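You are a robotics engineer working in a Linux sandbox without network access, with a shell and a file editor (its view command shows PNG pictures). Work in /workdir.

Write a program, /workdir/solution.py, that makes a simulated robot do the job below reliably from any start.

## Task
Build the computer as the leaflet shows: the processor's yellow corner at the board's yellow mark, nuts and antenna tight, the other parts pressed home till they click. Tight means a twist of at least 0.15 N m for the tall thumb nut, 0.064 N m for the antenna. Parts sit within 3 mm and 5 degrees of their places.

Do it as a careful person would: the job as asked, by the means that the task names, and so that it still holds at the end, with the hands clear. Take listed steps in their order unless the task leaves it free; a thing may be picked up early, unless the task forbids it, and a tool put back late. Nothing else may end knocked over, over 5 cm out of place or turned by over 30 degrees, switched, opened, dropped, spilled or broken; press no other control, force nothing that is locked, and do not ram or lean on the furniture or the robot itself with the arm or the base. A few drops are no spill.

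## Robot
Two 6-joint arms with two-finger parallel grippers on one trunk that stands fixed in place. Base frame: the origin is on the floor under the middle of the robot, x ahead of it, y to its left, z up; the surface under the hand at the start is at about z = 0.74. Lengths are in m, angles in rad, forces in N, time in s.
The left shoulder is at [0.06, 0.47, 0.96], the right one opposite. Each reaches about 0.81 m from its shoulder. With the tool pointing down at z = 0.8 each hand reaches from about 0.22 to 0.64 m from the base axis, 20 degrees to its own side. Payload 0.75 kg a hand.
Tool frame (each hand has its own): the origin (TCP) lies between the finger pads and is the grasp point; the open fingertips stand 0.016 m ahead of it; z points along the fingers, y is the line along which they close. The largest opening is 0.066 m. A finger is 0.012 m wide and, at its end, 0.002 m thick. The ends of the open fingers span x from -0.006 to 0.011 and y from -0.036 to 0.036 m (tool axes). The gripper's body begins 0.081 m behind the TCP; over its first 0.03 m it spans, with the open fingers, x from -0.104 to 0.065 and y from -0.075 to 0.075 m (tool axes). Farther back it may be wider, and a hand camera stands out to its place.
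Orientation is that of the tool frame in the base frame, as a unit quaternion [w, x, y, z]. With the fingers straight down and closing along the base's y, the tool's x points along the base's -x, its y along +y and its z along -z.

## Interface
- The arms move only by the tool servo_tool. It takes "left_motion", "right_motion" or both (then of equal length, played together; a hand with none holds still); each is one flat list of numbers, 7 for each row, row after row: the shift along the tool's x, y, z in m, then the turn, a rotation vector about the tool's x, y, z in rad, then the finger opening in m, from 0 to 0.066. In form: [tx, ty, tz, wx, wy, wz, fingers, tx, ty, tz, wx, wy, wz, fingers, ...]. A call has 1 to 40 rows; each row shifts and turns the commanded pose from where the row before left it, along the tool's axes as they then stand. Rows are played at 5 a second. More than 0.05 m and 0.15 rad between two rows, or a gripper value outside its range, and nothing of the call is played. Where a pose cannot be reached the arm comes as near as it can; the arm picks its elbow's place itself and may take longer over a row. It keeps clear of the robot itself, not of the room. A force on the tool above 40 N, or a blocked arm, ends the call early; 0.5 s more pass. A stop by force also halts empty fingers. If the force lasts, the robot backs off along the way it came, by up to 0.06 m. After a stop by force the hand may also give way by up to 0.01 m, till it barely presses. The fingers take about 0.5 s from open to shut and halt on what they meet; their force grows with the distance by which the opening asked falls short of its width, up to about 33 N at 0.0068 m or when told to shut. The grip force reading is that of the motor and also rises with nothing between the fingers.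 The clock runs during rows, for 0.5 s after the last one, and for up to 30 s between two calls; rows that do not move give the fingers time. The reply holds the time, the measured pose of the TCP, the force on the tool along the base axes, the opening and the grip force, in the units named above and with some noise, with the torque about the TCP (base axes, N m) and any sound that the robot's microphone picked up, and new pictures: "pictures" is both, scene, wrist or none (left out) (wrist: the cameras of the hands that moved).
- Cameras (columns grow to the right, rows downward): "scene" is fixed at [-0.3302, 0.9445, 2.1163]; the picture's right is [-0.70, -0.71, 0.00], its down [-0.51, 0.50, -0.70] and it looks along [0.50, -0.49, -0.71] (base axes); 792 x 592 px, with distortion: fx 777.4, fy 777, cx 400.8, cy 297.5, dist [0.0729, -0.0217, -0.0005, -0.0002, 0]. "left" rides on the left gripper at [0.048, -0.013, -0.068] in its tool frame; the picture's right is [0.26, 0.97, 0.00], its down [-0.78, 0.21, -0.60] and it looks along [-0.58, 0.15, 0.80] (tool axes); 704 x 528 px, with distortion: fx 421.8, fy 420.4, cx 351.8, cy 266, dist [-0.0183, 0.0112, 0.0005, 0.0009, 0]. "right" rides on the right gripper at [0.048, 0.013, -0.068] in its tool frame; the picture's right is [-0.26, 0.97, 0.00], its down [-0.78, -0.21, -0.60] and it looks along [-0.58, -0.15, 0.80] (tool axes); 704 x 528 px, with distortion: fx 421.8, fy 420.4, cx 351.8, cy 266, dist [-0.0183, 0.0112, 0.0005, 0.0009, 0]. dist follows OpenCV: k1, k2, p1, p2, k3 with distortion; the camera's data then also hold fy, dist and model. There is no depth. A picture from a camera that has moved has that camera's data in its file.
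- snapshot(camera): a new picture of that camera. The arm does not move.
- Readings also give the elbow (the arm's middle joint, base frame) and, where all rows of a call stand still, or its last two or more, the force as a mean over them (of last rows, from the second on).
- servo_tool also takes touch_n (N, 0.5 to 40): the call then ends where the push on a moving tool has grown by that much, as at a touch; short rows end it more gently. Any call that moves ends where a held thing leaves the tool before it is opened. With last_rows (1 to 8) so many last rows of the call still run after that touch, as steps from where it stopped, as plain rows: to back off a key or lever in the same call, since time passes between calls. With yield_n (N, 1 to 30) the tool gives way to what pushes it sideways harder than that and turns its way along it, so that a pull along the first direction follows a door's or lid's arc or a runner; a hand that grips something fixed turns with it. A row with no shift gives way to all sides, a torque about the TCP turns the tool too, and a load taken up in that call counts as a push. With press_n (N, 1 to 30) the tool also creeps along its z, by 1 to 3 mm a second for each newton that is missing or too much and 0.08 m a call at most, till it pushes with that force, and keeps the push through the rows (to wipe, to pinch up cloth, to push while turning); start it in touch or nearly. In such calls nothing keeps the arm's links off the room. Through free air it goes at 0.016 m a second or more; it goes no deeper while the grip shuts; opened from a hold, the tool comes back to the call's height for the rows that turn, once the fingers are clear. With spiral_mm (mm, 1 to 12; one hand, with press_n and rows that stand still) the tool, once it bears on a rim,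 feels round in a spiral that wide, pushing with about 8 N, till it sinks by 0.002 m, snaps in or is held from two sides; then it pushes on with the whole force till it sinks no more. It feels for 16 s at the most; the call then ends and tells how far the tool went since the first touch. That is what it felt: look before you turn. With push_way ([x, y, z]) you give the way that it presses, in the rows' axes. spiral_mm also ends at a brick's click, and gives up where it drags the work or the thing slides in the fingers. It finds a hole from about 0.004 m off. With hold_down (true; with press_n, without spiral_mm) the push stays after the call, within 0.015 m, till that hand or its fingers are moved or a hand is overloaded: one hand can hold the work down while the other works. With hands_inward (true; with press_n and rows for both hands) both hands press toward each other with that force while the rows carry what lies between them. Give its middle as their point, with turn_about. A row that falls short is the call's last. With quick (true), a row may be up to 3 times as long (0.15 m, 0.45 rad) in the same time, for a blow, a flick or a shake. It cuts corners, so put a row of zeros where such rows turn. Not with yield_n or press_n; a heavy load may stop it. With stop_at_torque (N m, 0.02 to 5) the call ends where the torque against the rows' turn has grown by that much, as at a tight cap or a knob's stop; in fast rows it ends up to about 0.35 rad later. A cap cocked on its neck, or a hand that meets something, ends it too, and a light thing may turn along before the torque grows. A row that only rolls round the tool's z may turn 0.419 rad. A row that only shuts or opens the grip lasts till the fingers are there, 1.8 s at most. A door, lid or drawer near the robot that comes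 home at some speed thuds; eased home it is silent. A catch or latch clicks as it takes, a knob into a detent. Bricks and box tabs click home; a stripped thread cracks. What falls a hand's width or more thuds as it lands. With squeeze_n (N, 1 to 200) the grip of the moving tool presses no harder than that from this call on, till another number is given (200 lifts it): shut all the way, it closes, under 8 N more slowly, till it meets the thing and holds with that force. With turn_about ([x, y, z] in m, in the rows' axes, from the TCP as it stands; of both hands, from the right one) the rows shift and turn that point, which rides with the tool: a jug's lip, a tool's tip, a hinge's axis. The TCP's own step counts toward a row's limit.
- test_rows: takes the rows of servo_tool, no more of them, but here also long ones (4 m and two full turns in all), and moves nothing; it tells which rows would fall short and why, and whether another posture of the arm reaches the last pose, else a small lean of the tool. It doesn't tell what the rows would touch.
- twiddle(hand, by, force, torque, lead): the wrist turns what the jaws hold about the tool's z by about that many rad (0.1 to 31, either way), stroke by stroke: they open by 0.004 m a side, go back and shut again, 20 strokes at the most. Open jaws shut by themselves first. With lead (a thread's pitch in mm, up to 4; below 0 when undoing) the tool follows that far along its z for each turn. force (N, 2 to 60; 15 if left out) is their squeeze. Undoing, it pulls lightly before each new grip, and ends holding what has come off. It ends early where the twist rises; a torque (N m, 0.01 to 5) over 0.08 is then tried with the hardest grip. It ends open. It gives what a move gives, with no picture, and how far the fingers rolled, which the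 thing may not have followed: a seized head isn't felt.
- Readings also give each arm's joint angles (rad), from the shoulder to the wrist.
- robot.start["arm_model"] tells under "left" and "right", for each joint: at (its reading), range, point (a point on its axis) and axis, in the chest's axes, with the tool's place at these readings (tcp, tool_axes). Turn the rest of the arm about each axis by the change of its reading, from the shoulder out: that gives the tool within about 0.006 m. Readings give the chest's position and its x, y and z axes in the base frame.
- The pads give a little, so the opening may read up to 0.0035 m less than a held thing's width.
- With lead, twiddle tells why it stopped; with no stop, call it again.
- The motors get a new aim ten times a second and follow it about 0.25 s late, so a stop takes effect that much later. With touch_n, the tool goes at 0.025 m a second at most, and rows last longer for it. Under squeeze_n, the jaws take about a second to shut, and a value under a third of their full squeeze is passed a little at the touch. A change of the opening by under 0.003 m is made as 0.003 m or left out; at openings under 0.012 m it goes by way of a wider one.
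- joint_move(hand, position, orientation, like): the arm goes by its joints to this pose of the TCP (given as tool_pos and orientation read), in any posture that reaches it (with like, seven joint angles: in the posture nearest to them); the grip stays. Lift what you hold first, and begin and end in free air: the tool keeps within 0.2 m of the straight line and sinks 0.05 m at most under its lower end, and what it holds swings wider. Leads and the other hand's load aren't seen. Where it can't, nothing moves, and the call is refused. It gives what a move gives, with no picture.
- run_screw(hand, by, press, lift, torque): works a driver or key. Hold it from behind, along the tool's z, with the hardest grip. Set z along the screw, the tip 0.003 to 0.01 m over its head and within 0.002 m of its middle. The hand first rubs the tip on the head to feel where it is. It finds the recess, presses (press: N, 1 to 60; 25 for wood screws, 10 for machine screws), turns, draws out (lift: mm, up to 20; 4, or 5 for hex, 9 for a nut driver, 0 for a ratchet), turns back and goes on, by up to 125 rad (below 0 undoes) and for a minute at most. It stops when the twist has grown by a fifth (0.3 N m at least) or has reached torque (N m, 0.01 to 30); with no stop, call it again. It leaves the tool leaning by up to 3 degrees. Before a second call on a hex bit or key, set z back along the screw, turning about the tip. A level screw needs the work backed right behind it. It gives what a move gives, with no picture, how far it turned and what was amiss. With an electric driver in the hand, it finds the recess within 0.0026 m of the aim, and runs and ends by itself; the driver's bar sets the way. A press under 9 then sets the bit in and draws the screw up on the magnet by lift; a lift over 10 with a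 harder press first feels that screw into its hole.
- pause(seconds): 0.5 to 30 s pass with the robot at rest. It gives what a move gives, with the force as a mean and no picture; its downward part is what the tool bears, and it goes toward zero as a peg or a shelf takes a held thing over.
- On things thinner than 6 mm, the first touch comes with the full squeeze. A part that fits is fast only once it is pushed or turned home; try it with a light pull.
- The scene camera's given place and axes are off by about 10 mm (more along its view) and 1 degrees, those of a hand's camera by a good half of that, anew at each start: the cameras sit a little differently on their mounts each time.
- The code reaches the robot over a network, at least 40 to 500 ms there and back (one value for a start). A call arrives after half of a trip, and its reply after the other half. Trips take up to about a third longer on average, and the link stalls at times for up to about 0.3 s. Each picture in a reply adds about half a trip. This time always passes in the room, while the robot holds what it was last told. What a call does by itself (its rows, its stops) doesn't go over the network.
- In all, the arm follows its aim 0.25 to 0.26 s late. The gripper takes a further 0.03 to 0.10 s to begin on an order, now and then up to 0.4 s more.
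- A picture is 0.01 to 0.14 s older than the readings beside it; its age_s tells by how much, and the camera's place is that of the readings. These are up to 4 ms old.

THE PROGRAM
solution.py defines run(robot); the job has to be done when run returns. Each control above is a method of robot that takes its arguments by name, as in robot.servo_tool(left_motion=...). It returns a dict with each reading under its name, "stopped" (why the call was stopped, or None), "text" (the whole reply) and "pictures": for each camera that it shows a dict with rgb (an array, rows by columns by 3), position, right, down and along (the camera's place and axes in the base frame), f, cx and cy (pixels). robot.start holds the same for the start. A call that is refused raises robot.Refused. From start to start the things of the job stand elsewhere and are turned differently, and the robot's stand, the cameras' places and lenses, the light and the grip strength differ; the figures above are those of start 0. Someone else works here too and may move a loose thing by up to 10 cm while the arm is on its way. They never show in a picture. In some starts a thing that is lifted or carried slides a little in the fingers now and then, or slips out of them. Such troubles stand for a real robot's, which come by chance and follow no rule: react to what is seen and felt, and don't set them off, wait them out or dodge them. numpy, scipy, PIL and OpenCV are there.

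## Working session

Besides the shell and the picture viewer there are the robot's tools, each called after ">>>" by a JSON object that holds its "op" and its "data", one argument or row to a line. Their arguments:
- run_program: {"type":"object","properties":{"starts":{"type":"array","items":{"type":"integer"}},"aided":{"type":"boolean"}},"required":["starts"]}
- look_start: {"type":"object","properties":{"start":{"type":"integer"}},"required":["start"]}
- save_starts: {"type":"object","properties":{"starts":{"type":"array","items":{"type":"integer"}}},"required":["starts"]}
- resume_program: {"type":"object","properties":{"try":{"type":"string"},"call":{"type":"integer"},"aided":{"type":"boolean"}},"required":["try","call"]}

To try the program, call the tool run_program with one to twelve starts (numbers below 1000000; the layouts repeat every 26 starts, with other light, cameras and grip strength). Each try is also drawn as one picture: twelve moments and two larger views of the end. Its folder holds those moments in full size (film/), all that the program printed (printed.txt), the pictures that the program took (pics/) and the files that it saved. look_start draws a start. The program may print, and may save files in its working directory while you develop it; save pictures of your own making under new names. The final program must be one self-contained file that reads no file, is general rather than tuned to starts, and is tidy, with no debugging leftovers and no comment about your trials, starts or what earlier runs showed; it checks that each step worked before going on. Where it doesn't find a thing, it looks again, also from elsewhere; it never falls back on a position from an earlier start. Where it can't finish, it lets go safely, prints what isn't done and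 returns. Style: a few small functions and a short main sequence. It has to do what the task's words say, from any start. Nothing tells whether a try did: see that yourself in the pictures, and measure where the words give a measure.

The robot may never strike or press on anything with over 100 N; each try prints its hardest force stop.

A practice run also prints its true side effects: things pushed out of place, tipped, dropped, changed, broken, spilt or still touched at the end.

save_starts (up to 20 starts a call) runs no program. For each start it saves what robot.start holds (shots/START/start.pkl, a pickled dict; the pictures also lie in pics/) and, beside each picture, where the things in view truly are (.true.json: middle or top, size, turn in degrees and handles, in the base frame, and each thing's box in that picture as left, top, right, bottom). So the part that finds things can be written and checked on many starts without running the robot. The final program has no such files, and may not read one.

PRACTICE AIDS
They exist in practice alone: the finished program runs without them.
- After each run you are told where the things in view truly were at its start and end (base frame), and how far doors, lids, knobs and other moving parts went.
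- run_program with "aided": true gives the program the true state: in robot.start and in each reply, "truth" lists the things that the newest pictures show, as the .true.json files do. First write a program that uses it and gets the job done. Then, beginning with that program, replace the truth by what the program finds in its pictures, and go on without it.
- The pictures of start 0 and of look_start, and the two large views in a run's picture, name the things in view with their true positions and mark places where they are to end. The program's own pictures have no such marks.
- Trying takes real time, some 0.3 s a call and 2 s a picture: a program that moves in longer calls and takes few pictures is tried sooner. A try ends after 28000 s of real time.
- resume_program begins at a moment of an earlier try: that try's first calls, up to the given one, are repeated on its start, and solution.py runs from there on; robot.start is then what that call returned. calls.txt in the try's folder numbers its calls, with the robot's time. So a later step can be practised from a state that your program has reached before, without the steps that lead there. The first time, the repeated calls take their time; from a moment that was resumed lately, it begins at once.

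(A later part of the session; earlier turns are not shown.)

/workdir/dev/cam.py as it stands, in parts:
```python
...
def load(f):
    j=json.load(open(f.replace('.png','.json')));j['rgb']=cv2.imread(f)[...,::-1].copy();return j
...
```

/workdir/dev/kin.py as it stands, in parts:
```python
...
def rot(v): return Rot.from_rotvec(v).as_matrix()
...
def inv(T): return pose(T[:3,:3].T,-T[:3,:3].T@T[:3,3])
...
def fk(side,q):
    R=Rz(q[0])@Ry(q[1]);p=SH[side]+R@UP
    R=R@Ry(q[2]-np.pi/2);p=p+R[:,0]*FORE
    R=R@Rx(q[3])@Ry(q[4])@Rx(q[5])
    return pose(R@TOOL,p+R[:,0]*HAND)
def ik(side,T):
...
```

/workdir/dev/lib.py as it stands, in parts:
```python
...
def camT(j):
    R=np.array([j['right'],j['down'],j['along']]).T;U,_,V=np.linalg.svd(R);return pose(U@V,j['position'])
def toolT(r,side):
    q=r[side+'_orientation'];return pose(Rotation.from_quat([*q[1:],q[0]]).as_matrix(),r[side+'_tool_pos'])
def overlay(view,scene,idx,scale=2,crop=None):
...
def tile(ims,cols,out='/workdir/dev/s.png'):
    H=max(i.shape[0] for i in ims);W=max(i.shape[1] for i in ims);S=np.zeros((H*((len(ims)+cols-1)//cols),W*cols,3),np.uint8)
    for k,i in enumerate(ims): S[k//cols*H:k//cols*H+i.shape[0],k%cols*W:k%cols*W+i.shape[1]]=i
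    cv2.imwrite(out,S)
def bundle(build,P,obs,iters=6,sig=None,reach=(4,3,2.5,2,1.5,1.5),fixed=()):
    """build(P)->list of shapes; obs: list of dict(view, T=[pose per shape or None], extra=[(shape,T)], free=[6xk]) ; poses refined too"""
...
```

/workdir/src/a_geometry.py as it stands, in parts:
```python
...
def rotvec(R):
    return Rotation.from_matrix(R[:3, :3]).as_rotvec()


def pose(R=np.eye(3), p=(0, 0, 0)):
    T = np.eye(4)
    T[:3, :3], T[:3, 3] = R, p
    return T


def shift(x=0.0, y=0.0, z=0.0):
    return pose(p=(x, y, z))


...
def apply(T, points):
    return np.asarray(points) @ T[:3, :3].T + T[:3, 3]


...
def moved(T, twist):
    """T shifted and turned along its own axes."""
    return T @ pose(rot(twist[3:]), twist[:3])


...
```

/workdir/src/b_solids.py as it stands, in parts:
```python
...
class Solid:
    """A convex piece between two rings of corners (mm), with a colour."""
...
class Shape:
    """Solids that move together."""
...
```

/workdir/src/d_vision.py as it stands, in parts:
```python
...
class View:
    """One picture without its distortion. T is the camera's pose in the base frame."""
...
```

View /workdir/dev/s.png

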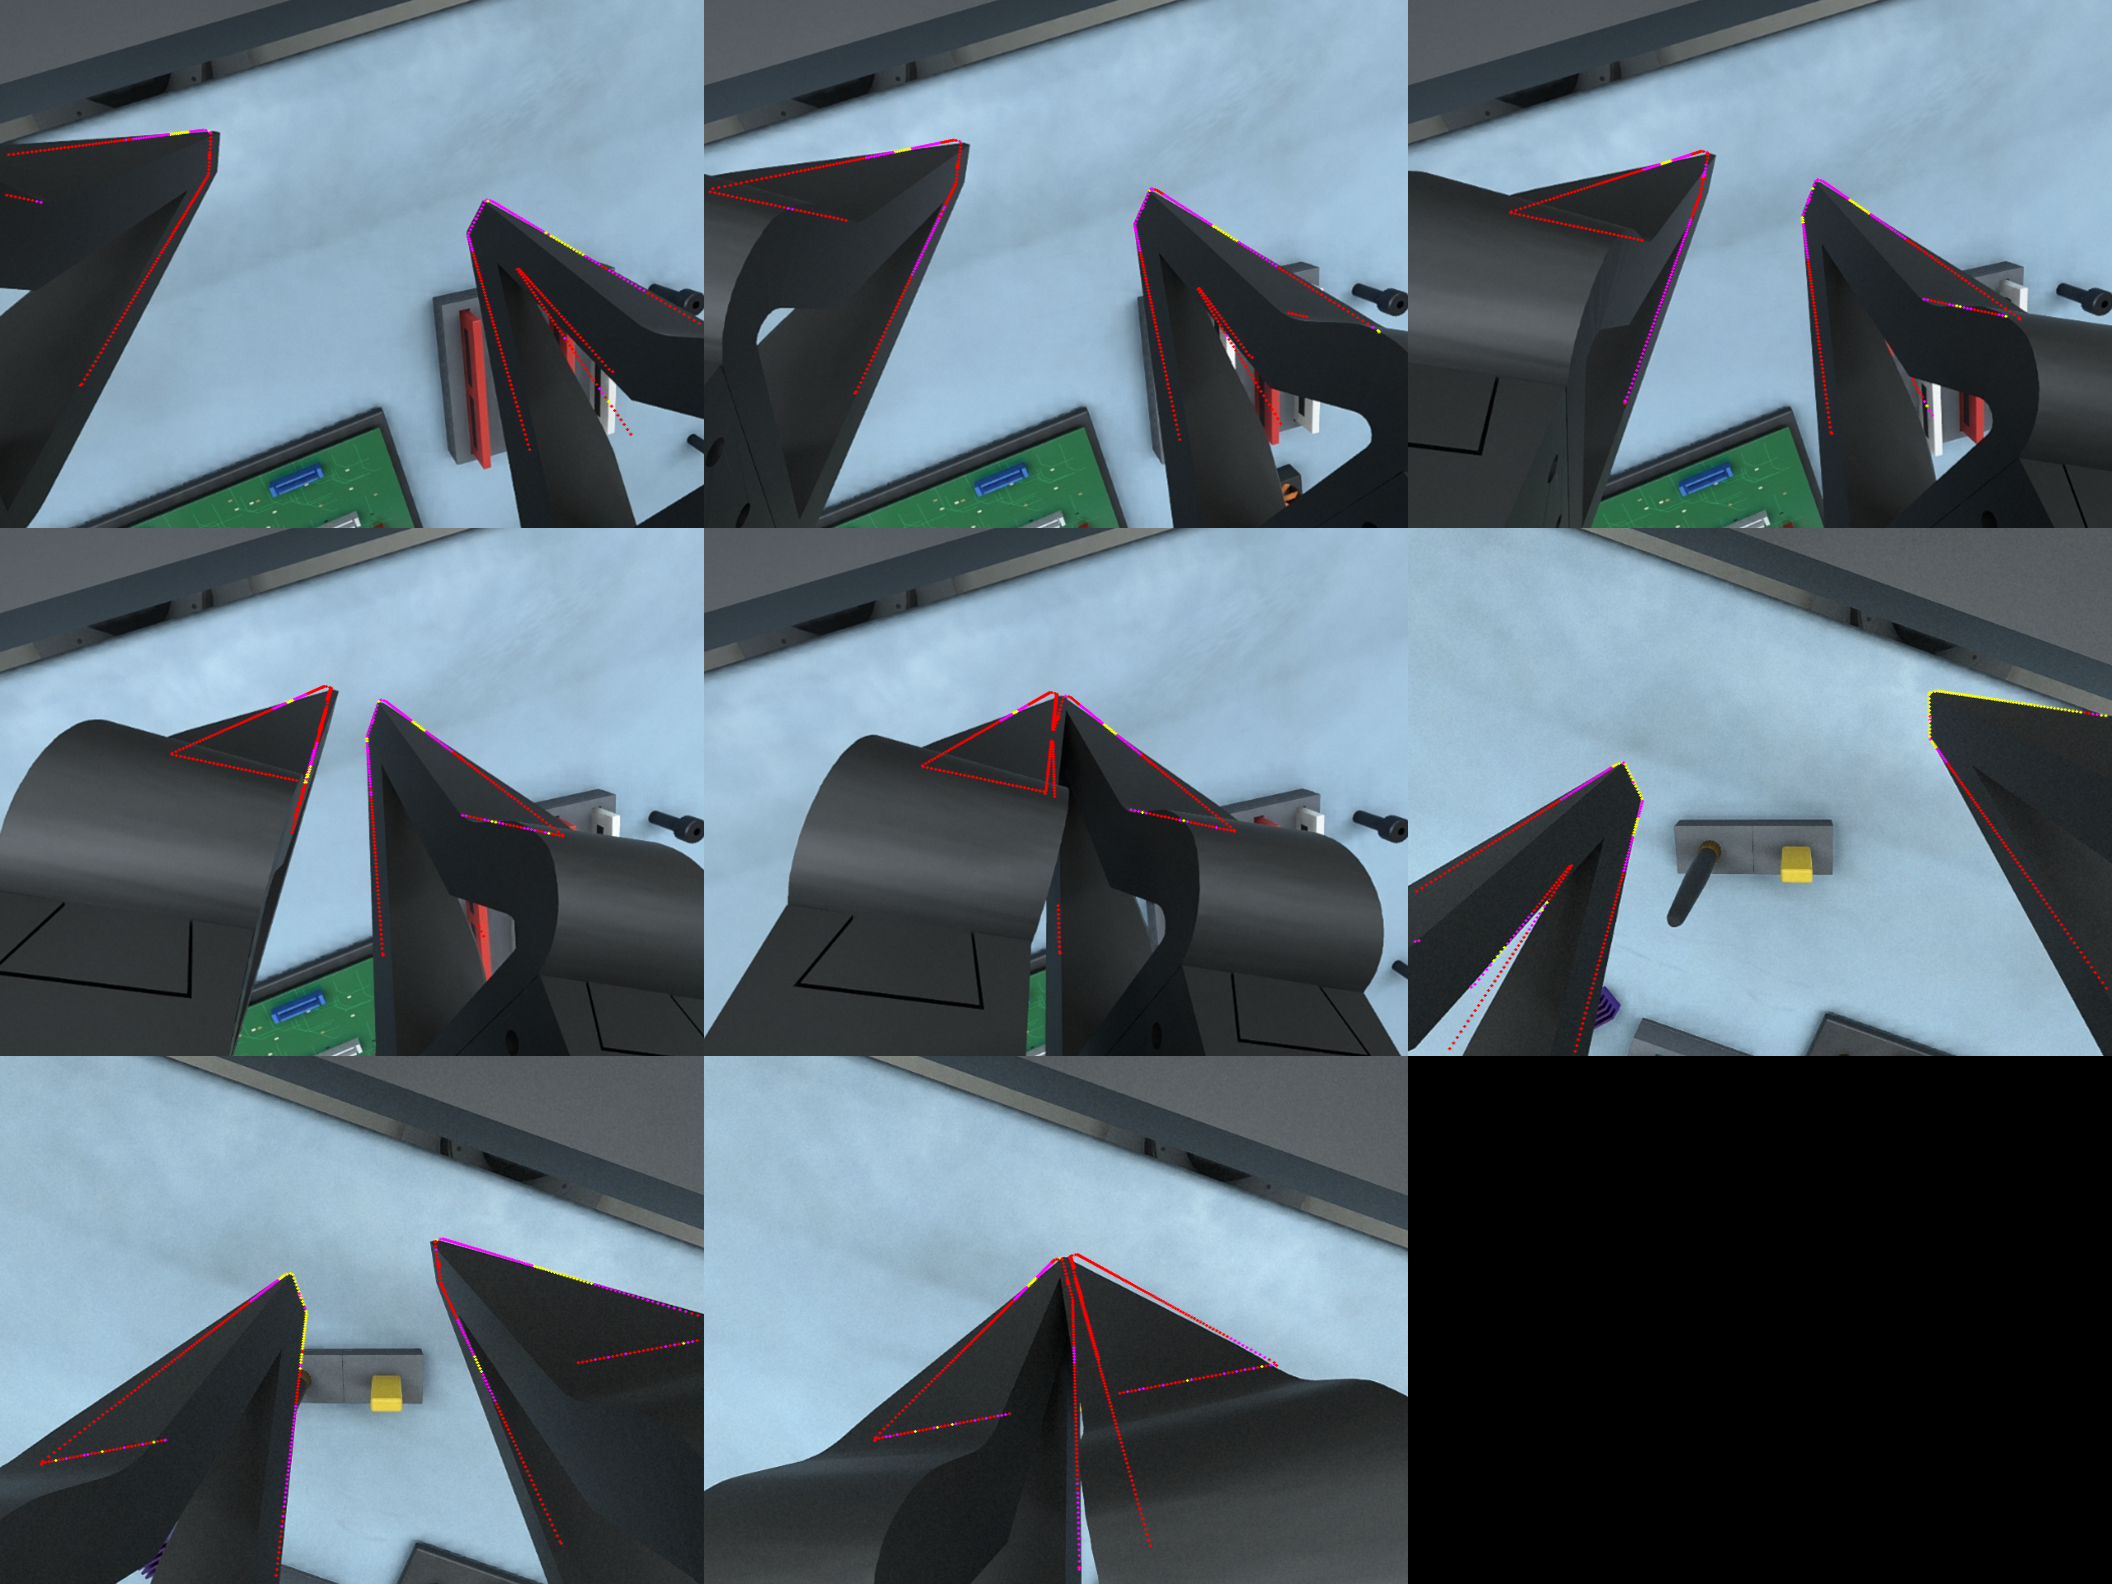

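```bash
cd /workdir/dev; cat > mfing.py <<'E'
from lib import *
FIN=(22,24,26)
def finger(P,s,T=np.eye(4)):
    p=type('P',(),P)
    def ring(pts): return apply(T,np.array([(x,s*y,z) for x,y,z in pts])*MM)/MM
    S=[]
    S.append(Solid(ring([(p.ta,p.tya,p.tz),(p.ta,p.tyo,p.tz),(p.tm,p.tyo,p.tz),(p.tm,p.tya,p.tz)]),ring([(p.ka,p.kya,-39),(p.ka,p.kyo,-39),(p.kai,p.kyo,-39),(p.kai,p.kya,-39)]),FIN))
    S.append(Solid(ring([(p.tb,p.tyb,p.tzb),(p.tb,p.tyob,p.tzb),(p.tn,p.tyob,p.tzb),(p.tn,p.tyb,p.tzb)]),ring([(p.kb,p.kyb,-48),(p.kb,p.kyob,-48),(p.kbi,p.kyob,-48),(p.kbi,p.kyb,-48)]),FIN))
    S.append(Solid(ring([(p.ta-.1,p.tya+.1,p.tz-.1),(p.ta-.1,p.tyo-.1,p.tz-.1),(p.tb+.1,p.tyob-.1,p.tzb-.1),(p.tb+.1,p.tyb+.1,p.tzb-.1)]),ring([(10,2.5,0),(10,5,0),(-4,5,0),(-4,2.5,0)]),FIN,False))
    for m in (1,-1):
        f=lambda x:2.7+m*(x-2.7)
        o=[(f(19),-36.5),(f(25),-45),(f(27.5),-51),(f(27),-57),(f(21),-60),(f(10.5),-42.7),(f(10),-36.5)]
        S.append(Solid(ring([(x,5.,z) for x,z in o]),ring([(x,22.5,z) for x,z in o]),FIN,False))
    S.append(Solid(ring([(-15.5,5.5,-58),(21,5.5,-58),(21,23,-58),(-15.5,23,-58)]),ring([(-15.5,5.5,-81),(21,5.5,-81),(21,23,-81),(-15.5,23,-81)]),FIN,False))
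    return S
L=[l for l in pickle.load(open('../runs/006_start0/log.pkl','rb')) if l['tag']=='finger']
def mount(P,l):
    side=l['side'];m=inv(toolT(l['r'],side))@camT(l['r']['pictures'][side])
    return moved(m,np.array([P[side[0]+str(i)] for i in range(6)])*np.r_[[MM]*3,[DEG]*3])
def build(P):
    out=[]
    for l in L:
        g=l['r'][l['side']+'_finger_gap']*(1+P['gs']/100);c=inv(mount(P,l))
        out.append(Shape(finger(P,1,c@shift(y=g/2))+finger(P,-1,c@shift(y=-g/2))))
    return out
P=dict(ta=8.3,tb=-2.6,tm=2,tn=3,tya=.5,tyb=.5,tyo=2.,tyob=2.,tz=17.3,tzb=17.3,ka=19.6,kai=10,kb=-16,kbi=-8,kya=5.3,kyb=4.5,kyo=21,kyob=22,gs=0)
P.update(zip(['l%d'%i for i in range(6)],[.4,4.2,-9.3,-.82,.2,.07]));P.update(zip(['r%d'%i for i in range(6)],[-5,0,3,1.9,1.5,-.4]))
if __name__=='__main__':
    obs=[dict(view=View(l['r']['pictures'][l['side']],np.eye(4)),T=[np.eye(4) if j==k else None for j in range(len(L))],free=lambda o:{i:np.eye(6)*1e-7 for i in range(len(L))}) for k,l in enumerate(L)]
    sig={k:.3 for k in P if k[0]=='l'};sig.update(l3=.05,l4=.05,l5=.05,r0=6,r1=6,r2=6,r3=1,r4=1,r5=1)
    bundle(build,P,obs,14,sig,(14,12,10,8,8,6,5,4,3,2,2,1.5),fixed=('tm','tn'))
    sh=build(P);tile([overlay(o['view'],[(sh[k],np.eye(4))],[0],1)[100:] for k,o in enumerate(obs) if k in(0,2,4,5,6,7)],3)
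    pickle.dump(P,open('fing.pkl','wb'))
E
python3 mfing.py
```

```text
q [0.36, 0.44, 0.46, 0.5, 0.3, 0.62, 0.55, 0.08]
ta=10.64 tb=0.80(±0.2) tya=-0.14 tyb=-0.03 tyo=0.99 tyob=7.47(±0.2) tz=12.85(±0.5) tzb=13.27(±0.6) ka=21.48(±0.2) kai=12.07(±0.2) kb=-20.62(±0.3) kbi=-7.73(±0.9) kya=4.17 kyb=6.01 kyo=22.66(±0.3) kyob=21.59(±0.9) gs=-5.33(±0.5) l0=0.34 l1=3.70(±0.2) l2=-9.51(±0.3) l3=-0.75 l4=0.27 l5=-0.29 r0=-1.90 r1=-3.67(±0.3) r2=5.16(±0.3) r3=0.08 r4=-0.35 r5=-0.78
```

View /workdir/dev/s.png

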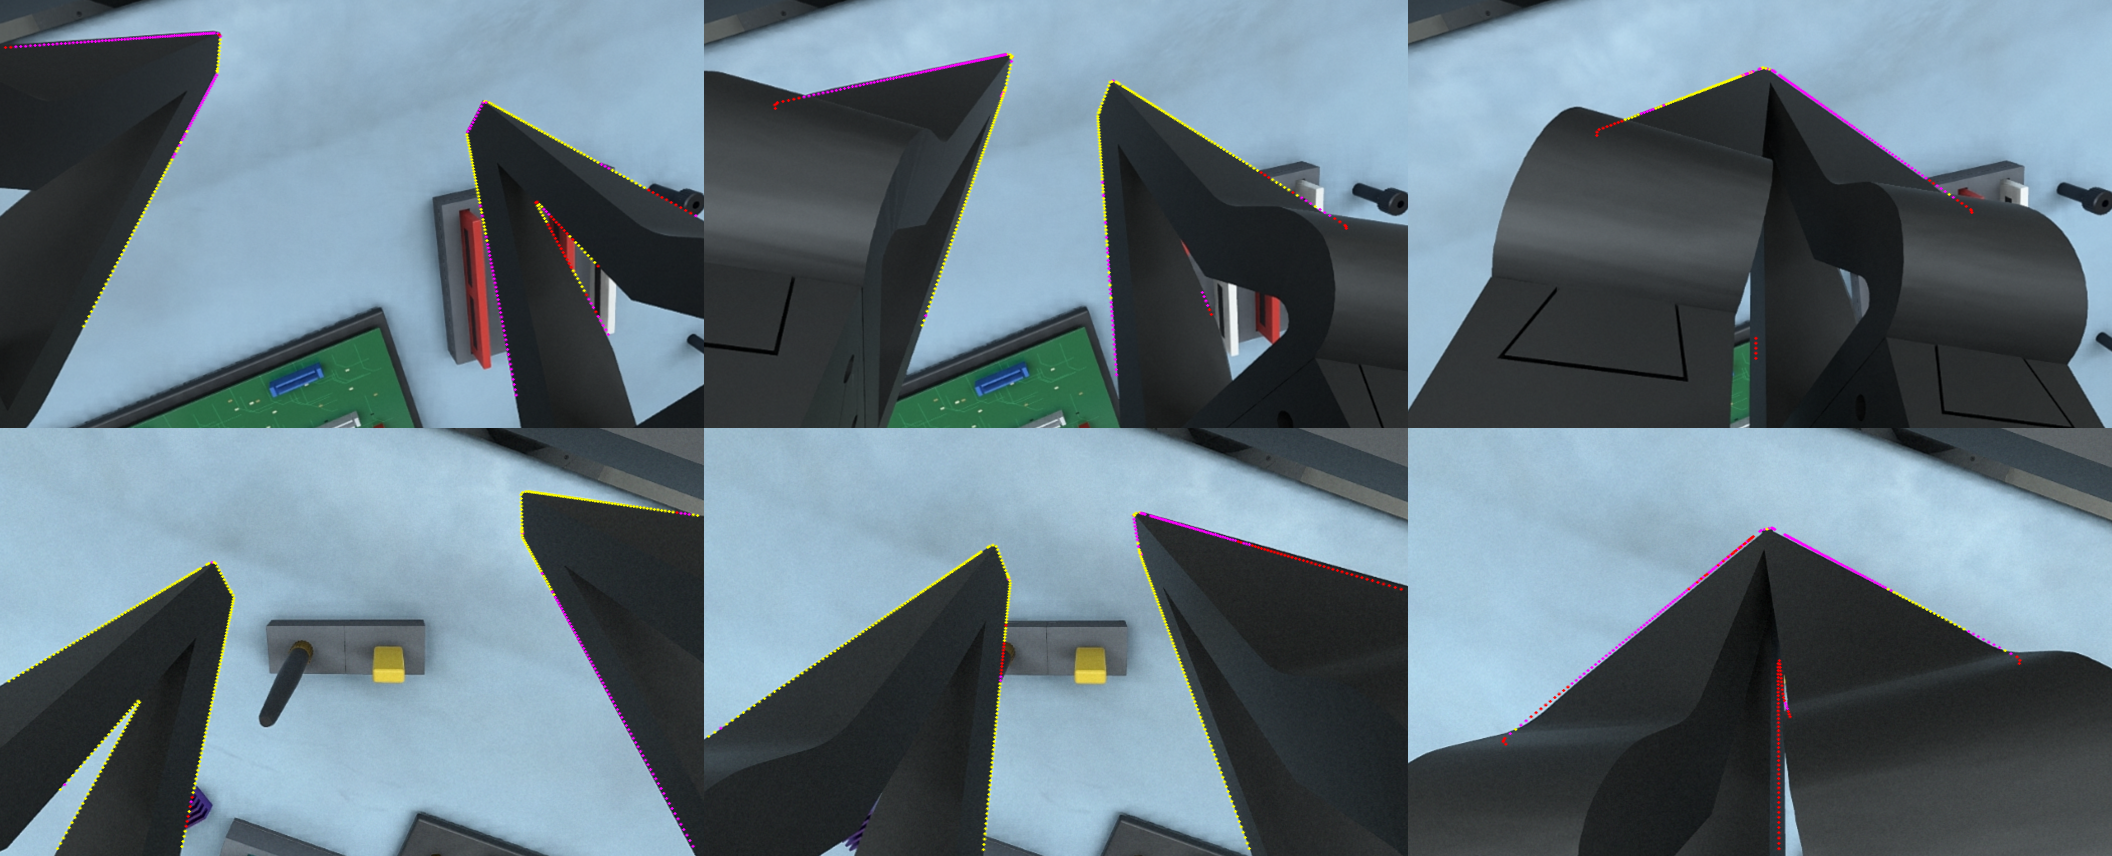

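```bash
cd /workdir/dev; cat > t.py <<'E'
from mfing import *
import mfing
P.update(pickle.load(open('fing.pkl','rb')))
def build(P):
    out=[]
    for k,l in enumerate(L):
        g=l['r'][l['side']+'_finger_gap']+P['g%d'%k]*MM;c=inv(mount(P,l));a=pose(rot(np.array([P['a3'],P['a4'],P['a5']])*DEG),np.array([P['a0'],0,P['a2']])*MM)
        out.append(Shape(finger(P,1,c@shift(y=g/2+P['c%d'%k]*MM)@a)+finger(P,-1,c@shift(y=-g/2+P['c%d'%k]*MM)@inv(a))))
    return out
for k in range(8): P['g%d'%k]=0;P['c%d'%k]=0
for k in (0,2,3,4,5): P['a%d'%k]=0
P.update(ta=8.3,tb=-2.2,tz=17.3,tzb=17.6,tyob=3,tyo=1.3,ka=20.5,kyo=23.5)
obs=[dict(view=View(l['r']['pictures'][l['side']],np.eye(4)),T=[np.eye(4) if j==k else None for j in range(len(L))],free=lambda o:{i:np.eye(6)*1e-7 for i in range(len(L))}) for k,l in enumerate(L)]
sig={k:.3 for k in P if k[0] in 'lgca'};sig.update(l3=.1,l4=.1,l5=.1,r0=6,r1=6,r2=6,r3=1,r4=1,r5=1)
bundle(build,P,obs,14,sig,(12,10,8,6,5,4,3,2,2,1.5),fixed=('tm','tn','gs'))
sh=build(P);tile([overlay(o['view'],[(sh[k],np.eye(4))],[0],1)[100:] for k,o in enumerate(obs) if k in(0,2,4,5,6,7)],3)
for l in L: print(l['r'][l['side']+'_finger_gap'],l['r'][l['side']+'_finger_force'],l['r']['pictures'][l['side']]['age_s'],l['r']['clock'])
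E
python3 t.py
```

```text
q [0.45, 0.79, 0.76, 0.68, 0.76, 0.78, 0.8, 0.74]
ta=10.37(±0.2) tb=0.86(±0.2) tya=-0.78 tyb=-0.87 tyo=0.82 tyob=6.84(±0.3) tz=15.14(±0.4) tzb=14.97(±0.4) ka=20.82(±0.2) kai=11.68(±0.2) kb=-22.02(±0.3) kbi=-8.35(±0.8) kya=4.12(±0.2) kyb=5.38(±0.3) kyo=25.16(±0.3) kyob=21.18(±0.9) l0=-0.13 l1=3.05(±0.2) l2=-9.90(±0.3) l3=-0.71 l4=0.58 l5=-0.28 r0=-1.51(±0.2) r1=-4.36(±0.3) r2=4.73(±0.5) r3=0.19 r4=-0.67 r5=-0.77 g0=-0.62(±0.2) c0=0.07 g1=-0.00 c1=0.24 g2=0.93 c2=0.17 g3=1.09 c3=0.21 g4=-0.11(±0.2) c4=-0.04 g5=-0.67(±0.2) c5=-0.12(±0.2) g6=0.60 c6=0.05(±0.2) g7=-1.19(±0.2) c7=0.08(±0.2) a0=-0.13 a2=0.24(±0.2) a3=0.00(±0.3) a4=-0.06 a5=-0.26(±0.2)
0.0661 0.0 0.102 10.2
0.0451 0.1 0.108 12.7
0.0249 0.0 0.1 15.3
0.0101 0.0 0.106 17.8
0.0 25.6 0.102 20.4
0.0661 0.1 0.104 28.9
0.03 0.1 0.133 31.5
0.0 25.8 0.116 34.0
```

View /workdir/dev/s.png

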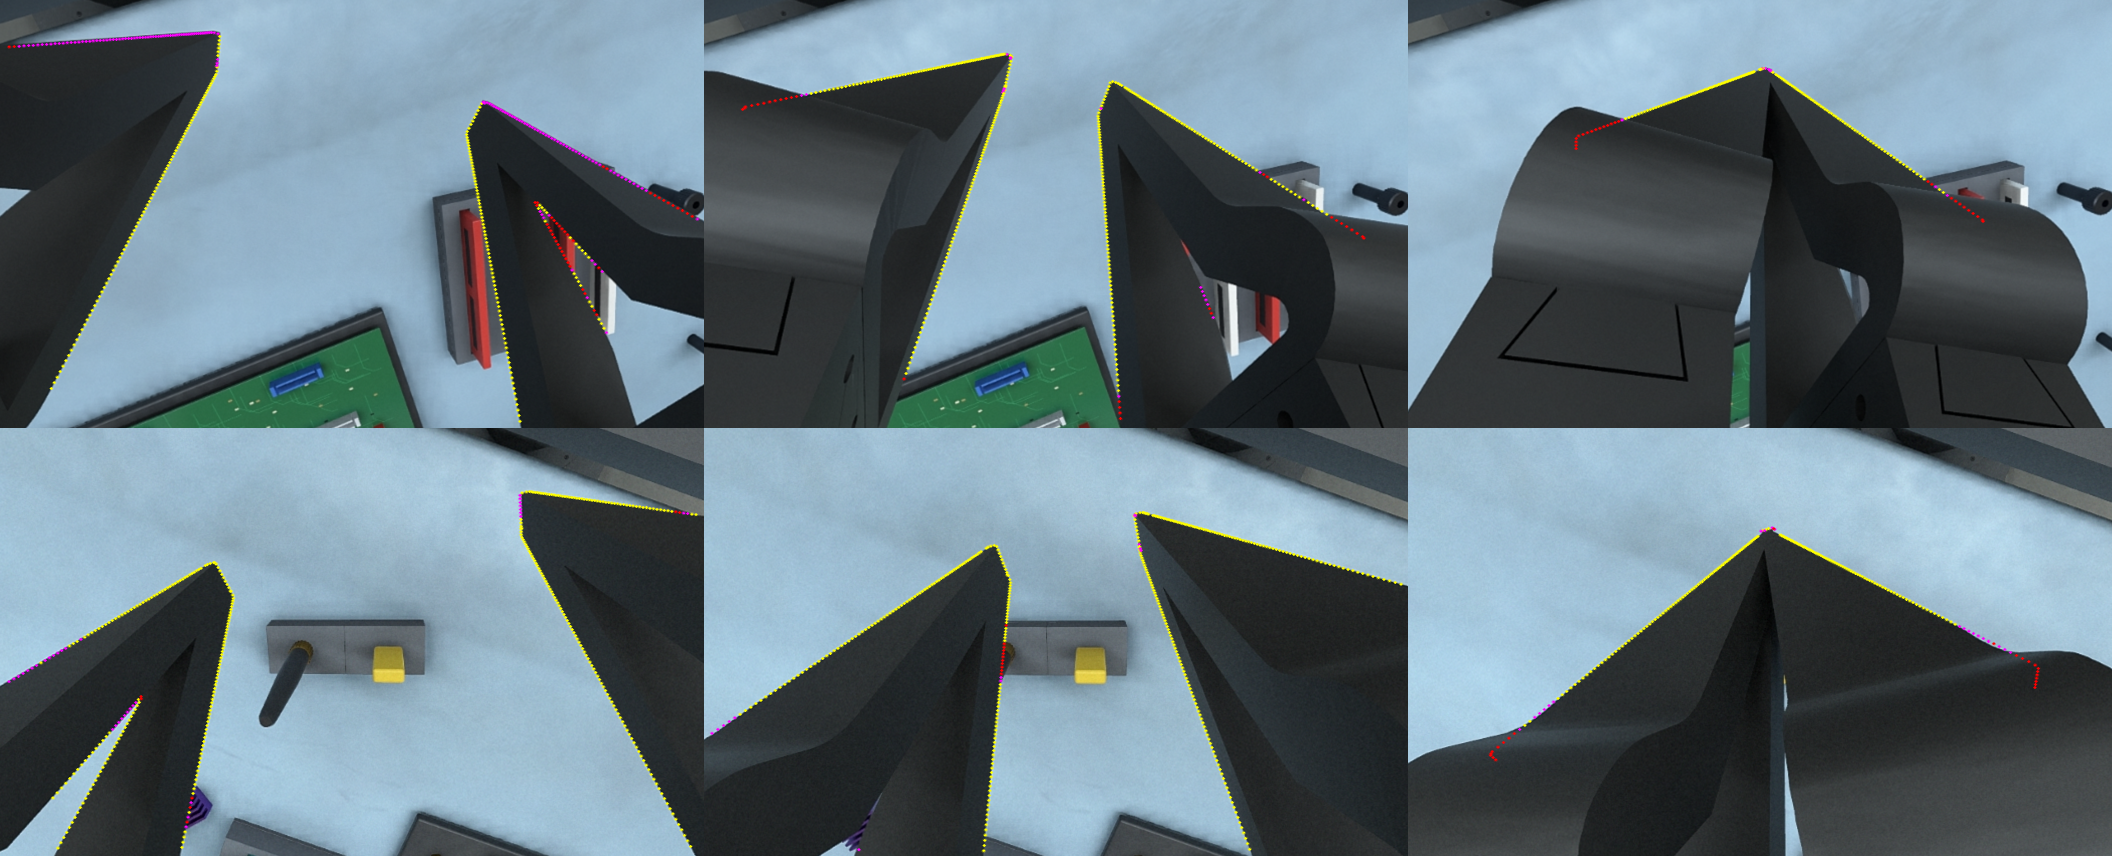

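```bash
cd /workdir/dev; cat > t.py <<'E'
from mfing import *
import mfing
P.update(pickle.load(open('fing.pkl','rb')))
def build(P):
    out=[]
    for k,l in enumerate(L):
        g=l['r'][l['side']+'_finger_gap']+P['g%d'%k]*MM;c=inv(mount(P,l))
        out.append(Shape(finger(P,1,c@shift(y=g/2+P['c%d'%k]*MM))+finger(P,-1,c@shift(y=-g/2+P['c%d'%k]*MM))))
    return out
for k in range(8): P['g%d'%k]=0;P['c%d'%k]=0
P.update(g4=-1.5,g7=-2.3,ta=8.8,tb=-1.7,tz=17.3,tzb=17.3,tyob=2,tyo=1.8,ka=20.,kyo=24.5,tya=0,tyb=0,kb=-20,kbi=-8,kyob=24)
P.update(zip(['l%d'%i for i in range(6)],[.4,4.2,-9.3,-.82,.2,.07]))
obs=[dict(view=View(l['r']['pictures'][l['side']],np.eye(4)),T=[np.eye(4) if j==k else None for j in range(len(L))],free=lambda o:{i:np.eye(6)*1e-7 for i in range(len(L))}) for k,l in enumerate(L)]
sig={k:.1 for k in P if k[0] in 'lgca'};sig.update(l0=.3,l1=.3,l2=.3,l3=.1,l4=.1,l5=.1,r0=6,r1=6,r2=6,r3=1,r4=1,r5=1,g4=2,g7=2,tyob=.2)
bundle(build,P,obs,14,sig,(12,10,8,6,5,4,3,2,2,1.5),fixed=('tm','tn','gs'))
sh=build(P);tile([overlay(o['view'],[(sh[k],np.eye(4))],[0],1)[100:] for k,o in enumerate(obs) if k in(0,2,5)],3)
pickle.dump(P,open('fing2.pkl','wb'))
E
python3 t.py
```

```text
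q [0.4, 0.65, 0.76, 0.64, 0.72, 0.63, 0.82, 0.72]
ta=8.48(±0.2) tb=-1.28(±0.2) tya=-0.09 tyb=-0.18 tyo=1.69 tyob=2.02(±0.2) tz=17.74(±0.3) tzb=17.48(±0.3) ka=19.55(±0.2) kai=9.95(±0.2) kb=-25.00(±0.3) kbi=-9.30(±0.7) kya=4.88 kyb=6.44 kyo=27.26(±0.2) kyob=23.54(±0.7) l0=-0.60 l1=3.52(±0.2) l2=-9.92(±0.2) l3=-0.75 l4=0.51 l5=-0.24 r0=-1.21 r1=-4.15(±0.2) r2=5.23(±0.2) r3=0.14 r4=-0.54 r5=-0.80 g0=-0.08 c0=-0.09 g1=-0.09 c1=0.10 g2=0.21 c2=0.06 g3=-0.08 c3=0.14 g4=-1.79 c4=-0.08 g5=-0.07 c5=-0.13 g6=0.11 c6=0.05 g7=-2.82 c7=0.07
```

```bash
cd /workdir/dev; cat > t.py <<'E'
from lib import *
import kin
def jac(side,q):
    T=kin.fk(side,q);J=np.zeros((6,6))
    for i in range(6):
        d=q.copy();d[i]+=1e-6;U=kin.fk(side,d);J[:,i]=np.r_[U[:3,3]-T[:3,3],rotvec(U[:3,:3]@T[:3,:3].T)]/1e-6
    return J
for run in ('006','007'):
  L=[l for l in pickle.load(open(f'../runs/{run}_start0/log.pkl','rb')) if l['side']=='left']
  E=[];Tq=[];Q=[]
  for l in L:
    r=l['r'];q=kin.ik('left',toolT(r,'left'));c=kin.ik('left',l['C'])
    if c is None or q is None: continue
    E.append(c-q);Q.append(q);Tq.append(jac('left',q).T@np.r_[r['left_ft_force'],r['left_torque']])
  E,Tq,Q=map(np.array,(E,Tq,Q))
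  for j in range(6):
    A=np.c_[E[:,j],np.ones(len(E))];k=np.linalg.lstsq(A,Tq[:,j],rcond=None)[0]
    print(run,j,'kp',k,'res',np.std(Tq[:,j]-A@k).round(3),'e range',np.percentile(E[:,j],[2,98])*1e3)
print(L[20]['r']['text'])
import glob
for s in (0,1,2,3,7,12):
    r=pickle.load(open(f'../shots/{s}/start.pkl','rb'));print(r['chest position'],r['chest axes'][0],[j['point'] for j in r['arm_model']['left']['joints']][:2] if 'joints' in r['arm_model']['left'] else r['arm_model']['left'])
print(r.keys())
E
python3 t.py; cat ../runs/006_start0/solution.py | sed -n '/^def run/,$p'
```

```text
006 0 kp [-41.666   0.016] res 0.305 e range [-4.227  4.365]
006 1 kp [-33.468  -0.049] res 0.978 e range [-33.686  14.603]
006 2 kp [-52.541   0.478] res 2.041 e range [-7.496 14.183]
006 3 kp [-4.958  0.   ] res 0.109 e range [-6.843 12.154]
006 4 kp [-56.664  -0.042] res 1.227 e range [-15.809   6.178]
006 5 kp [-0.342  0.001] res 0.032 e range [-7.485  7.386]
007 0 kp [-51.597  -0.008] res 0.311 e range [-4.084  3.464]
007 1 kp [-2.264  0.158] res 1.651 e range [-32.714  12.414]
007 2 kp [-94.499   1.039] res 2.916 e range [-10.844  24.669]
007 3 kp [11.339 -0.013] res 0.124 e range [-3.049  2.68 ]
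007 4 kp [58.14   0.573] res 1.925 e range [-14.778   5.921]
007 5 kp [-5.16  -0.004] res 0.024 e range [-6.33   7.078]
clock: 31.1
left_tool_pos: [0.4517, 0.097, 0.8641]
left_orientation: [0.001, 0.001, 1.0, -0.002]
left_ft_force: [-3.6, 2.5, 0.4]
left_mean force: [-3.57, 4.14, 0.98]
left_torque: [-0.08, -0.04, -0.03]
left_finger_gap: 0.0661
left_finger_force: 0.0
left_joint angles: [0.761, 0.757, 0.0, 1.061, 0.002, 1.319, 0.757]
left_elbow: [0.241, 0.2981, 1.1371]
right_tool_pos: [0.2998, -0.4506, 0.9988]
right_orientation: [-0.002, -0.174, 0.985, 0.008]
right_ft_force: [3.0, 0.1, -0.5]
right_mean force: [3.66, 0.62, -0.42]
right_torque: [-0.06, 0.05, -0.03]
right_finger_gap: 0.0661
right_finger_force: 0.1
right_joint angles: [0.068, -0.365, 0.0, 2.149, 0.016, 1.365, -0.284]
right_elbow: [0.009, -0.4739, 1.2609]
left joints allow a turn about the tool's z of: [3.665, -2.269]
chest position: [-0.0001, -0.0, 0.96]
chest axes: [[1.0, 0.0, 0.0], [0.0, 1.0, 0.0], [0.0, 0.0, 1.0]]
[-0.0001, -0.0, 0.96] [1.0, 0.0, 0.0] {'at': [0.72902, 0.22742, 0.0, 1.5317, 0.0, 1.39417, 0.72693], 'range': [[-3.05433, 3.05433], [-1.81514, 1.22173], [0.0, 0.0], [0.03491, 3.10669], [-3.05433, 3.05433], [-1.8326, 2.19911], [-3.05433, 3.05433]], 'point': [[0.06, 0.47, -0.048], [0.06, 0.47, 0.0], [0.06, 0.47, 0.0], [0.1537, 0.3863, 0.2788], [0.3003, 0.2554, 0.2414], [0.3735, 0.19, 0.2227], [0.3726, 0.1908, 0.1179]], 'axis': [[0.0, 0.0, -1.0], [0.6661, 0.7459, 0.0], [0.0, 0.0, 0.0], [0.6661, 0.7459, 0.0], [-0.7327, 0.6543, 0.1872], [0.6661, 0.7459, 0.0], [0.0087, -0.0078, 0.9999]], 'slides': [False, False, False, False, False, False, False], 'tcp': [0.3719, 0.1916, 0.0229], 'tool_axes': [[-1.0, 0.0012, 0.0079], [0.0013, 1.0, 0.0078], [-0.0079, 0.0078, -0.9999]]}
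[-0.0001, 0.0001, 0.96] [1.0, 0.0, 0.0] {'at': [0.71175, 0.14329, 0.0, 1.49505, -0.00035, 1.51425, 0.7093], 'range': [[-3.05433, 3.05433], [-1.81514, 1.22173], [0.0, 0.0], [0.03491, 3.10669], [-3.05433, 3.05433], [-1.8326, 2.19911], [-3.05433, 3.05433]], 'point': [[0.06, 0.47, -0.048], [0.06, 0.47, 0.0], [0.06, 0.47, 0.0], [0.1371, 0.4035, 0.2884], [0.2882, 0.2732, 0.2749], [0.3637, 0.2081, 0.2682], [0.3629, 0.2088, 0.1634]], 'axis': [[0.0, 0.0, -1.0], [0.6531, 0.7573, 0.0], [0.0, 0.0, 0.0], [0.6531, 0.7573, 0.0], [-0.7556, 0.6516, 0.0675], [0.6531, 0.7573, 0.0003], [0.0082, -0.0074, 0.9999]], 'slides': [False, False, False, False, False, False, False], 'tcp': [0.3622, 0.2095, 0.0684], 'tool_axes': [[-1.0, 0.0015, 0.0074], [0.0015, 1.0, 0.0074], [-0.0074, 0.0074, -0.9999]]}
[0.0001, -0.0001, 0.96] [1.0, -0.0002, 0.0] {'at': [0.73077, 0.22602, 0.00017, 1.47952, 0.0, 1.44688, 0.72902], 'range': [[-3.05433, 3.05433], [-1.81514, 1.22173], [0.0, 0.0], [0.03491, 3.10669], [-3.05433, 3.05433], [-1.8326, 2.19911], [-3.05433, 3.05433]], 'point': [[0.06, 0.47, -0.048], [0.06, 0.47, 0.0], [0.06, 0.47, 0.0], [0.1533, 0.3864, 0.279], [0.3009, 0.2541, 0.2522], [0.3747, 0.188, 0.2387], [0.3738, 0.1888, 0.134]], 'axis': [[0.0, 0.0, -1.0], [0.6674, 0.7447, 0.0], [0.0, 0.0, 0.0], [0.6674, 0.7447, 0.0], [-0.738, 0.6613, 0.1343], [0.6674, 0.7447, 0.0001], [0.0081, -0.0073, 0.9999]], 'slides': [False, False, False, False, False, False, False], 'tcp': [0.3731, 0.1895, 0.039], 'tool_axes': [[-1.0, 0.0009, 0.0073], [0.001, 1.0, 0.0073], [-0.0073, 0.0073, -0.9999]]}
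[0.0001, -0.0, 0.9602] [1.0, -0.0002, 0.0] {'at': [-0.77894, 0.05864, 0.0, 1.73468, -0.0007, 1.38614, -0.77842], 'range': [[-3.05433, 3.05433], [-1.81514, 1.22173], [0.0, 0.0], [0.03491, 3.10669], [-3.05433, 3.05433], [-1.8326, 2.19911], [-3.05433, 3.05433]], 'point': [[0.06, 0.47, -0.048], [0.06, 0.47, 0.0], [0.06, 0.47, 0.0], [0.1148, 0.5241, 0.296], [0.2536, 0.6612, 0.2519], [0.3231, 0.7297, 0.2298], [0.3202, 0.7269, 0.1251]], 'axis': [[0.0, 0.0, -1.0], [-0.7025, 0.7117, 0.0], [0.0, 0.0, 0.0], [-0.7025, 0.7117, 0.0], [-0.6941, -0.6852, 0.2207], [-0.7024, 0.7118, 0.0006], [0.0274, 0.0262, 0.9993]], 'slides': [False, False, False, False, False, False, False], 'tcp': [0.3177, 0.7244, 0.0302], 'tool_axes': [[-0.9996, -0.0008, 0.0266], [-0.0015, 0.9997, -0.0261], [-0.0266, -0.0262, -0.9993]]}
[-0.0, 0.0, 0.9599] [1.0, -0.0002, 0.0] {'at': [0.88907, 0.20211, 0.0, 1.40237, -0.00017, 1.5516, 0.88558], 'range': [[-3.05433, 3.05433], [-1.81514, 1.22173], [0.0, 0.0], [0.03491, 3.10669], [-3.05433, 3.05433], [-1.8326, 2.19911], [-3.05433, 3.05433]], 'point': [[0.06, 0.47, -0.048], [0.06, 0.47, 0.0], [0.06, 0.47, 0.0], [0.1347, 0.3779, 0.2819], [0.2607, 0.2227, 0.2752], [0.3237, 0.1451, 0.2718], [0.3227, 0.1463, 0.1671]], 'axis': [[0.0, 0.0, -1.0], [0.7765, 0.6301, 0.0], [0.0, 0.0, 0.0], [0.7765, 0.6301, 0.0], [-0.6298, 0.776, 0.0338], [0.7765, 0.6301, 0.0001], [0.0091, -0.0114, 0.9999]], 'slides': [False, False, False, False, False, False, False], 'tcp': [0.3219, 0.1474, 0.0721], 'tool_axes': [[-1.0, 0.0027, 0.0083], [0.0028, 0.9999, 0.0113], [-0.0083, 0.0114, -0.9999]]}
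[0.0, 0.0, 0.96] [1.0, -0.0002, 0.0] {'at': [0.4002, 0.16092, 0.0, 1.53188, 0.00105, 1.46259, 0.39759], 'range': [[-3.05433, 3.05433], [-1.81514, 1.22173], [0.0, 0.0], [0.03491, 3.10669], [-3.05433, 3.05433], [-1.8326, 2.19911], [-3.05433, 3.05433]], 'point': [[0.06, 0.47, -0.0481], [0.06, 0.47, 0.0], [0.06, 0.47, 0.0], [0.1584, 0.4284, 0.2866], [0.3412, 0.3511, 0.2622], [0.4327, 0.3124, 0.2501], [0.4313, 0.3129, 0.1453]], 'axis': [[0.0, 0.0, -1.0], [0.3895, 0.921, 0.0], [0.0, 0.0, 0.0], [0.3895, 0.921, 0.0], [-0.9142, 0.3866, 0.1218], [0.3894, 0.9211, -0.001], [0.0131, -0.0044, 0.9999]], 'slides': [False, False, False, False, False, False, False], 'tcp': [0.4301, 0.3133, 0.0503], 'tool_axes': [[-0.9999, 0.0016, 0.0123], [0.0016, 1.0, 0.0044], [-0.0123, 0.0044, -0.9999]]}
dict_keys(['stopped', 'text', 'clock', 'left_tool_pos', 'left_orientation', 'left_ft_force', 'left_torque', 'left_finger_gap', 'left_finger_force', 'left_joint angles', 'left_elbow', 'right_tool_pos', 'right_orientation', 'right_ft_force', 'right_torque', 'right_finger_gap', 'right_finger_force', 'right_joint angles', 'right_elbow', 'chest position', 'chest axes', 'pictures', 'arm_model'])
def run(robot):
    L=Arm(robot,'left');R=Arm(robot,'right')
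    R.go(pose(tool(20,0),(0.3,-0.45,1.0)))
    for A,sg in ((L,1),(R,-1)):
        A.go(pose(tool(-20*sg,0),(0.3,0.45*sg,1.0)))
        A.go(pose(tool(-30*sg,-25),(0.25,0.2*sg,0.95)))
        for g in (66,45,25,10,0) if A is L else (66,30,0):
            A.gap=g/1000;A.play([A.C],hold=5,pictures='wrist',tag='finger')
        A.gap=0.066
        A.go(pose(tool(-20*sg,0),(0.3,0.45*sg,1.0)))
    for p in ((0.45,0.1,0.9),(0.42,0.35,0.9)):
        L.go(pose(tool(-30,10),p));q0=L.qc.copy()
        for j in range(6):
            e=np.eye(6)[j]
            for d in (-.06,0,.004,.008,.012,.004,-.004,-.012,-.02,-.028,-.036,-.044,-.048,-.052,-.04,-.03,-.02,-.01,0):
                L.goq(q0+e*d,tag='fr%d'%j,hold=1)
        for k in range(3): L.play([L.C],hold=10,tag='rest')
    L.go(pose(tool(-35,10,-20),(0.49,0.1,0.88)));q0=L.qc.copy()
    for j in range(6):
        e=np.eye(6)[j]
        for d in (-.08,0,.02,-.02,-.04,-.06,-.08,-.04):
            L.goq(q0+e*d,tag='bl%d'%j,hold=1,**(dict(pictures='wrist') if d!=-.08 or L.qc[j]<q0[j]-.05 else {}))
        L.goq(q0)
    save()
```

```bash
cd /workdir/dev; cat > t.py <<'E'
from lib import *
import kin
def jac(side,q):
    T=kin.fk(side,q);J=np.zeros((6,6))
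    for i in range(6):
        d=q.copy();d[i]+=1e-6;U=kin.fk(side,d);J[:,i]=np.r_[U[:3,3]-T[:3,3],rotvec(U[:3,:3]@T[:3,:3].T)]/1e-6
    return J
L=[l for l in pickle.load(open(f'../runs/006_start0/log.pkl','rb')) if l['side']=='left']
np.set_printoptions(precision=1,linewidth=200)
for j in range(6):
    S=[l for l in L if l['tag']=='fr%d'%j][:19];q0=kin.ik('left',S[1]['C'])
    C=np.array([kin.ik('left',l['C'])-q0 for l in S]);Q=np.array([kin.ik('left',camT(l['r']['pictures']['left']) if 0 else toolT(l['r'],'left'))-q0 for l in S]);Tq=np.array([jac('left',q0).T@np.r_[l['r']['left_ft_force'],l['r']['left_torque']] for l in S])
    print(j,'cmd',C[:,j]*1e3);print('  act',Q[:,j]*1e3);print('  tau*10',Tq[:,j]*10)
print([l['r']['left_joint angles'] for l in L[20:22]],[l['r']['left_orientation'] for l in L[20:22]],[l['r']['left_tool_pos'] for l in L[20:22]],L[20]['r']['left_elbow'])
E
python3 t.py
```

```text
0 cmd [-60.   0.   4.   8.  12.   4.  -4. -12. -20. -28. -36. -44. -48. -52. -40. -30. -20. -10.   0.]
  act [-60.2  -2.   -0.5   4.4   8.4   6.2  -1.5 -10.2 -18.1 -27.5 -33.7 -41.7 -46.1 -50.8 -43.6 -33.4 -22.9 -12.9  -3.3]
  tau*10 [ 5.7 -6.6  0.3 -1.9 -1.5  0.   9.4 -1.4  6.  11.4  7.2  8.7  5.4  8.4  1.   1.6 -2.7 -2.7  0.5]
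1 cmd [-60.   0.   4.   8.  12.   4.  -4. -12. -20. -28. -36. -44. -48. -52. -40. -30. -20. -10.   0.]
  act [-28.4 -12.2  -7.   -5.3   2.6   2.5   4.2   3.5   3.    3.3   1.1 -10.4 -10.4 -15.2 -17.3 -17.6 -17.3 -17.6 -14.6]
  tau*10 [ -2.  -19.7 -15.4 -16.9  -0.    6.8   5.7  13.1  14.4  10.8  20.5   7.   23.9  13.3  18.4  10.5  -3.1   8.3 -23.9]
2 cmd [-60.   0.   4.   8.  12.   4.  -4. -12. -20. -28. -36. -44. -48. -52. -40. -30. -20. -10.   0.]
  act [-63.4  -7.8  -4.9  -2.3   1.5   0.8  -3.9 -15.2 -23.4 -39.2 -40.7 -40.3 -56.6 -57.5 -46.6 -43.2 -32.5 -15.5 -16.3]
  tau*10 [ 50.6 -20.8 -24.8  -2.9 -22.   48.6  43.6  46.6  49.8  49.6  43.8  36.5  42.7  49.2 -10.  -27.5 -25.1  -9.9  -4.2]
3 cmd [-60.   0.   4.   8.  12.   4.  -4. -12. -20. -28. -36. -44. -48. -52. -40. -30. -20. -10.   0.]
  act [-51.4   1.8   1.7   8.3   8.3   8.3   0.5  -6.9 -13.7 -21.2 -30.  -36.2 -45.3 -45.3 -38.4 -31.8 -19.4  -8.9   0.1]
  tau*10 [ 1.3 -2.2 -2.1  0.1  1.  -0.7 -1.5  0.5  0.6  0.4  1.6 -0.  -0.3 -1.4 -0.9  0.3 -0.8  0.7 -2.8]
4 cmd [-60.   0.   4.   8.  12.   4.  -4. -12. -20. -28. -36. -44. -48. -52. -40. -30. -20. -10.   0.]
  act [-39.4   6.9   6.7  16.4  16.4  17.4  17.    5.5  -4.8 -16.  -25.8 -29.2 -29.  -37.7 -30.1 -30.7 -22.   -8.4  -3.4]
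  tau*10 [ 26.7   5.2   4.1  14.3   0.6  -9.7  17.6   0.2  -5.   -3.7 -10.    0.4   1.2   2.2   5.3  -9.9  -8.5   1.9  -6.6]
5 cmd [-60.   0.   4.   8.  12.   4.  -4. -12. -20. -28. -36. -44. -48. -52. -40. -30. -20. -10.   0.]
  act [-60.9 -10.1   0.1   5.5   4.7   6.4  -1.1 -13.2 -18.8 -26.4 -34.3 -42.4 -48.4 -49.2 -43.2 -36.4 -24.  -16.8  -1.5]
  tau*10 [ 0.  -0.  -0.3  0.  -0.1 -0.2 -0.1 -0.1  0.6  0.2 -0.2  0.1  0.4 -0.2 -0.1  0.1 -0.   0.5 -0.2]
[[0.817, 0.579, 0.0, 1.255, -0.052, 1.136, 0.271], [0.82, 0.581, 0.0, 1.255, -0.052, 1.136, 0.271]] [[0.086, 0.276, 0.957, -0.023], [0.086, 0.279, 0.956, -0.023]] [[0.4352, 0.0845, 0.9032], [0.4335, 0.0829, 0.9031]] [0.207, 0.3139, 1.1778]
```

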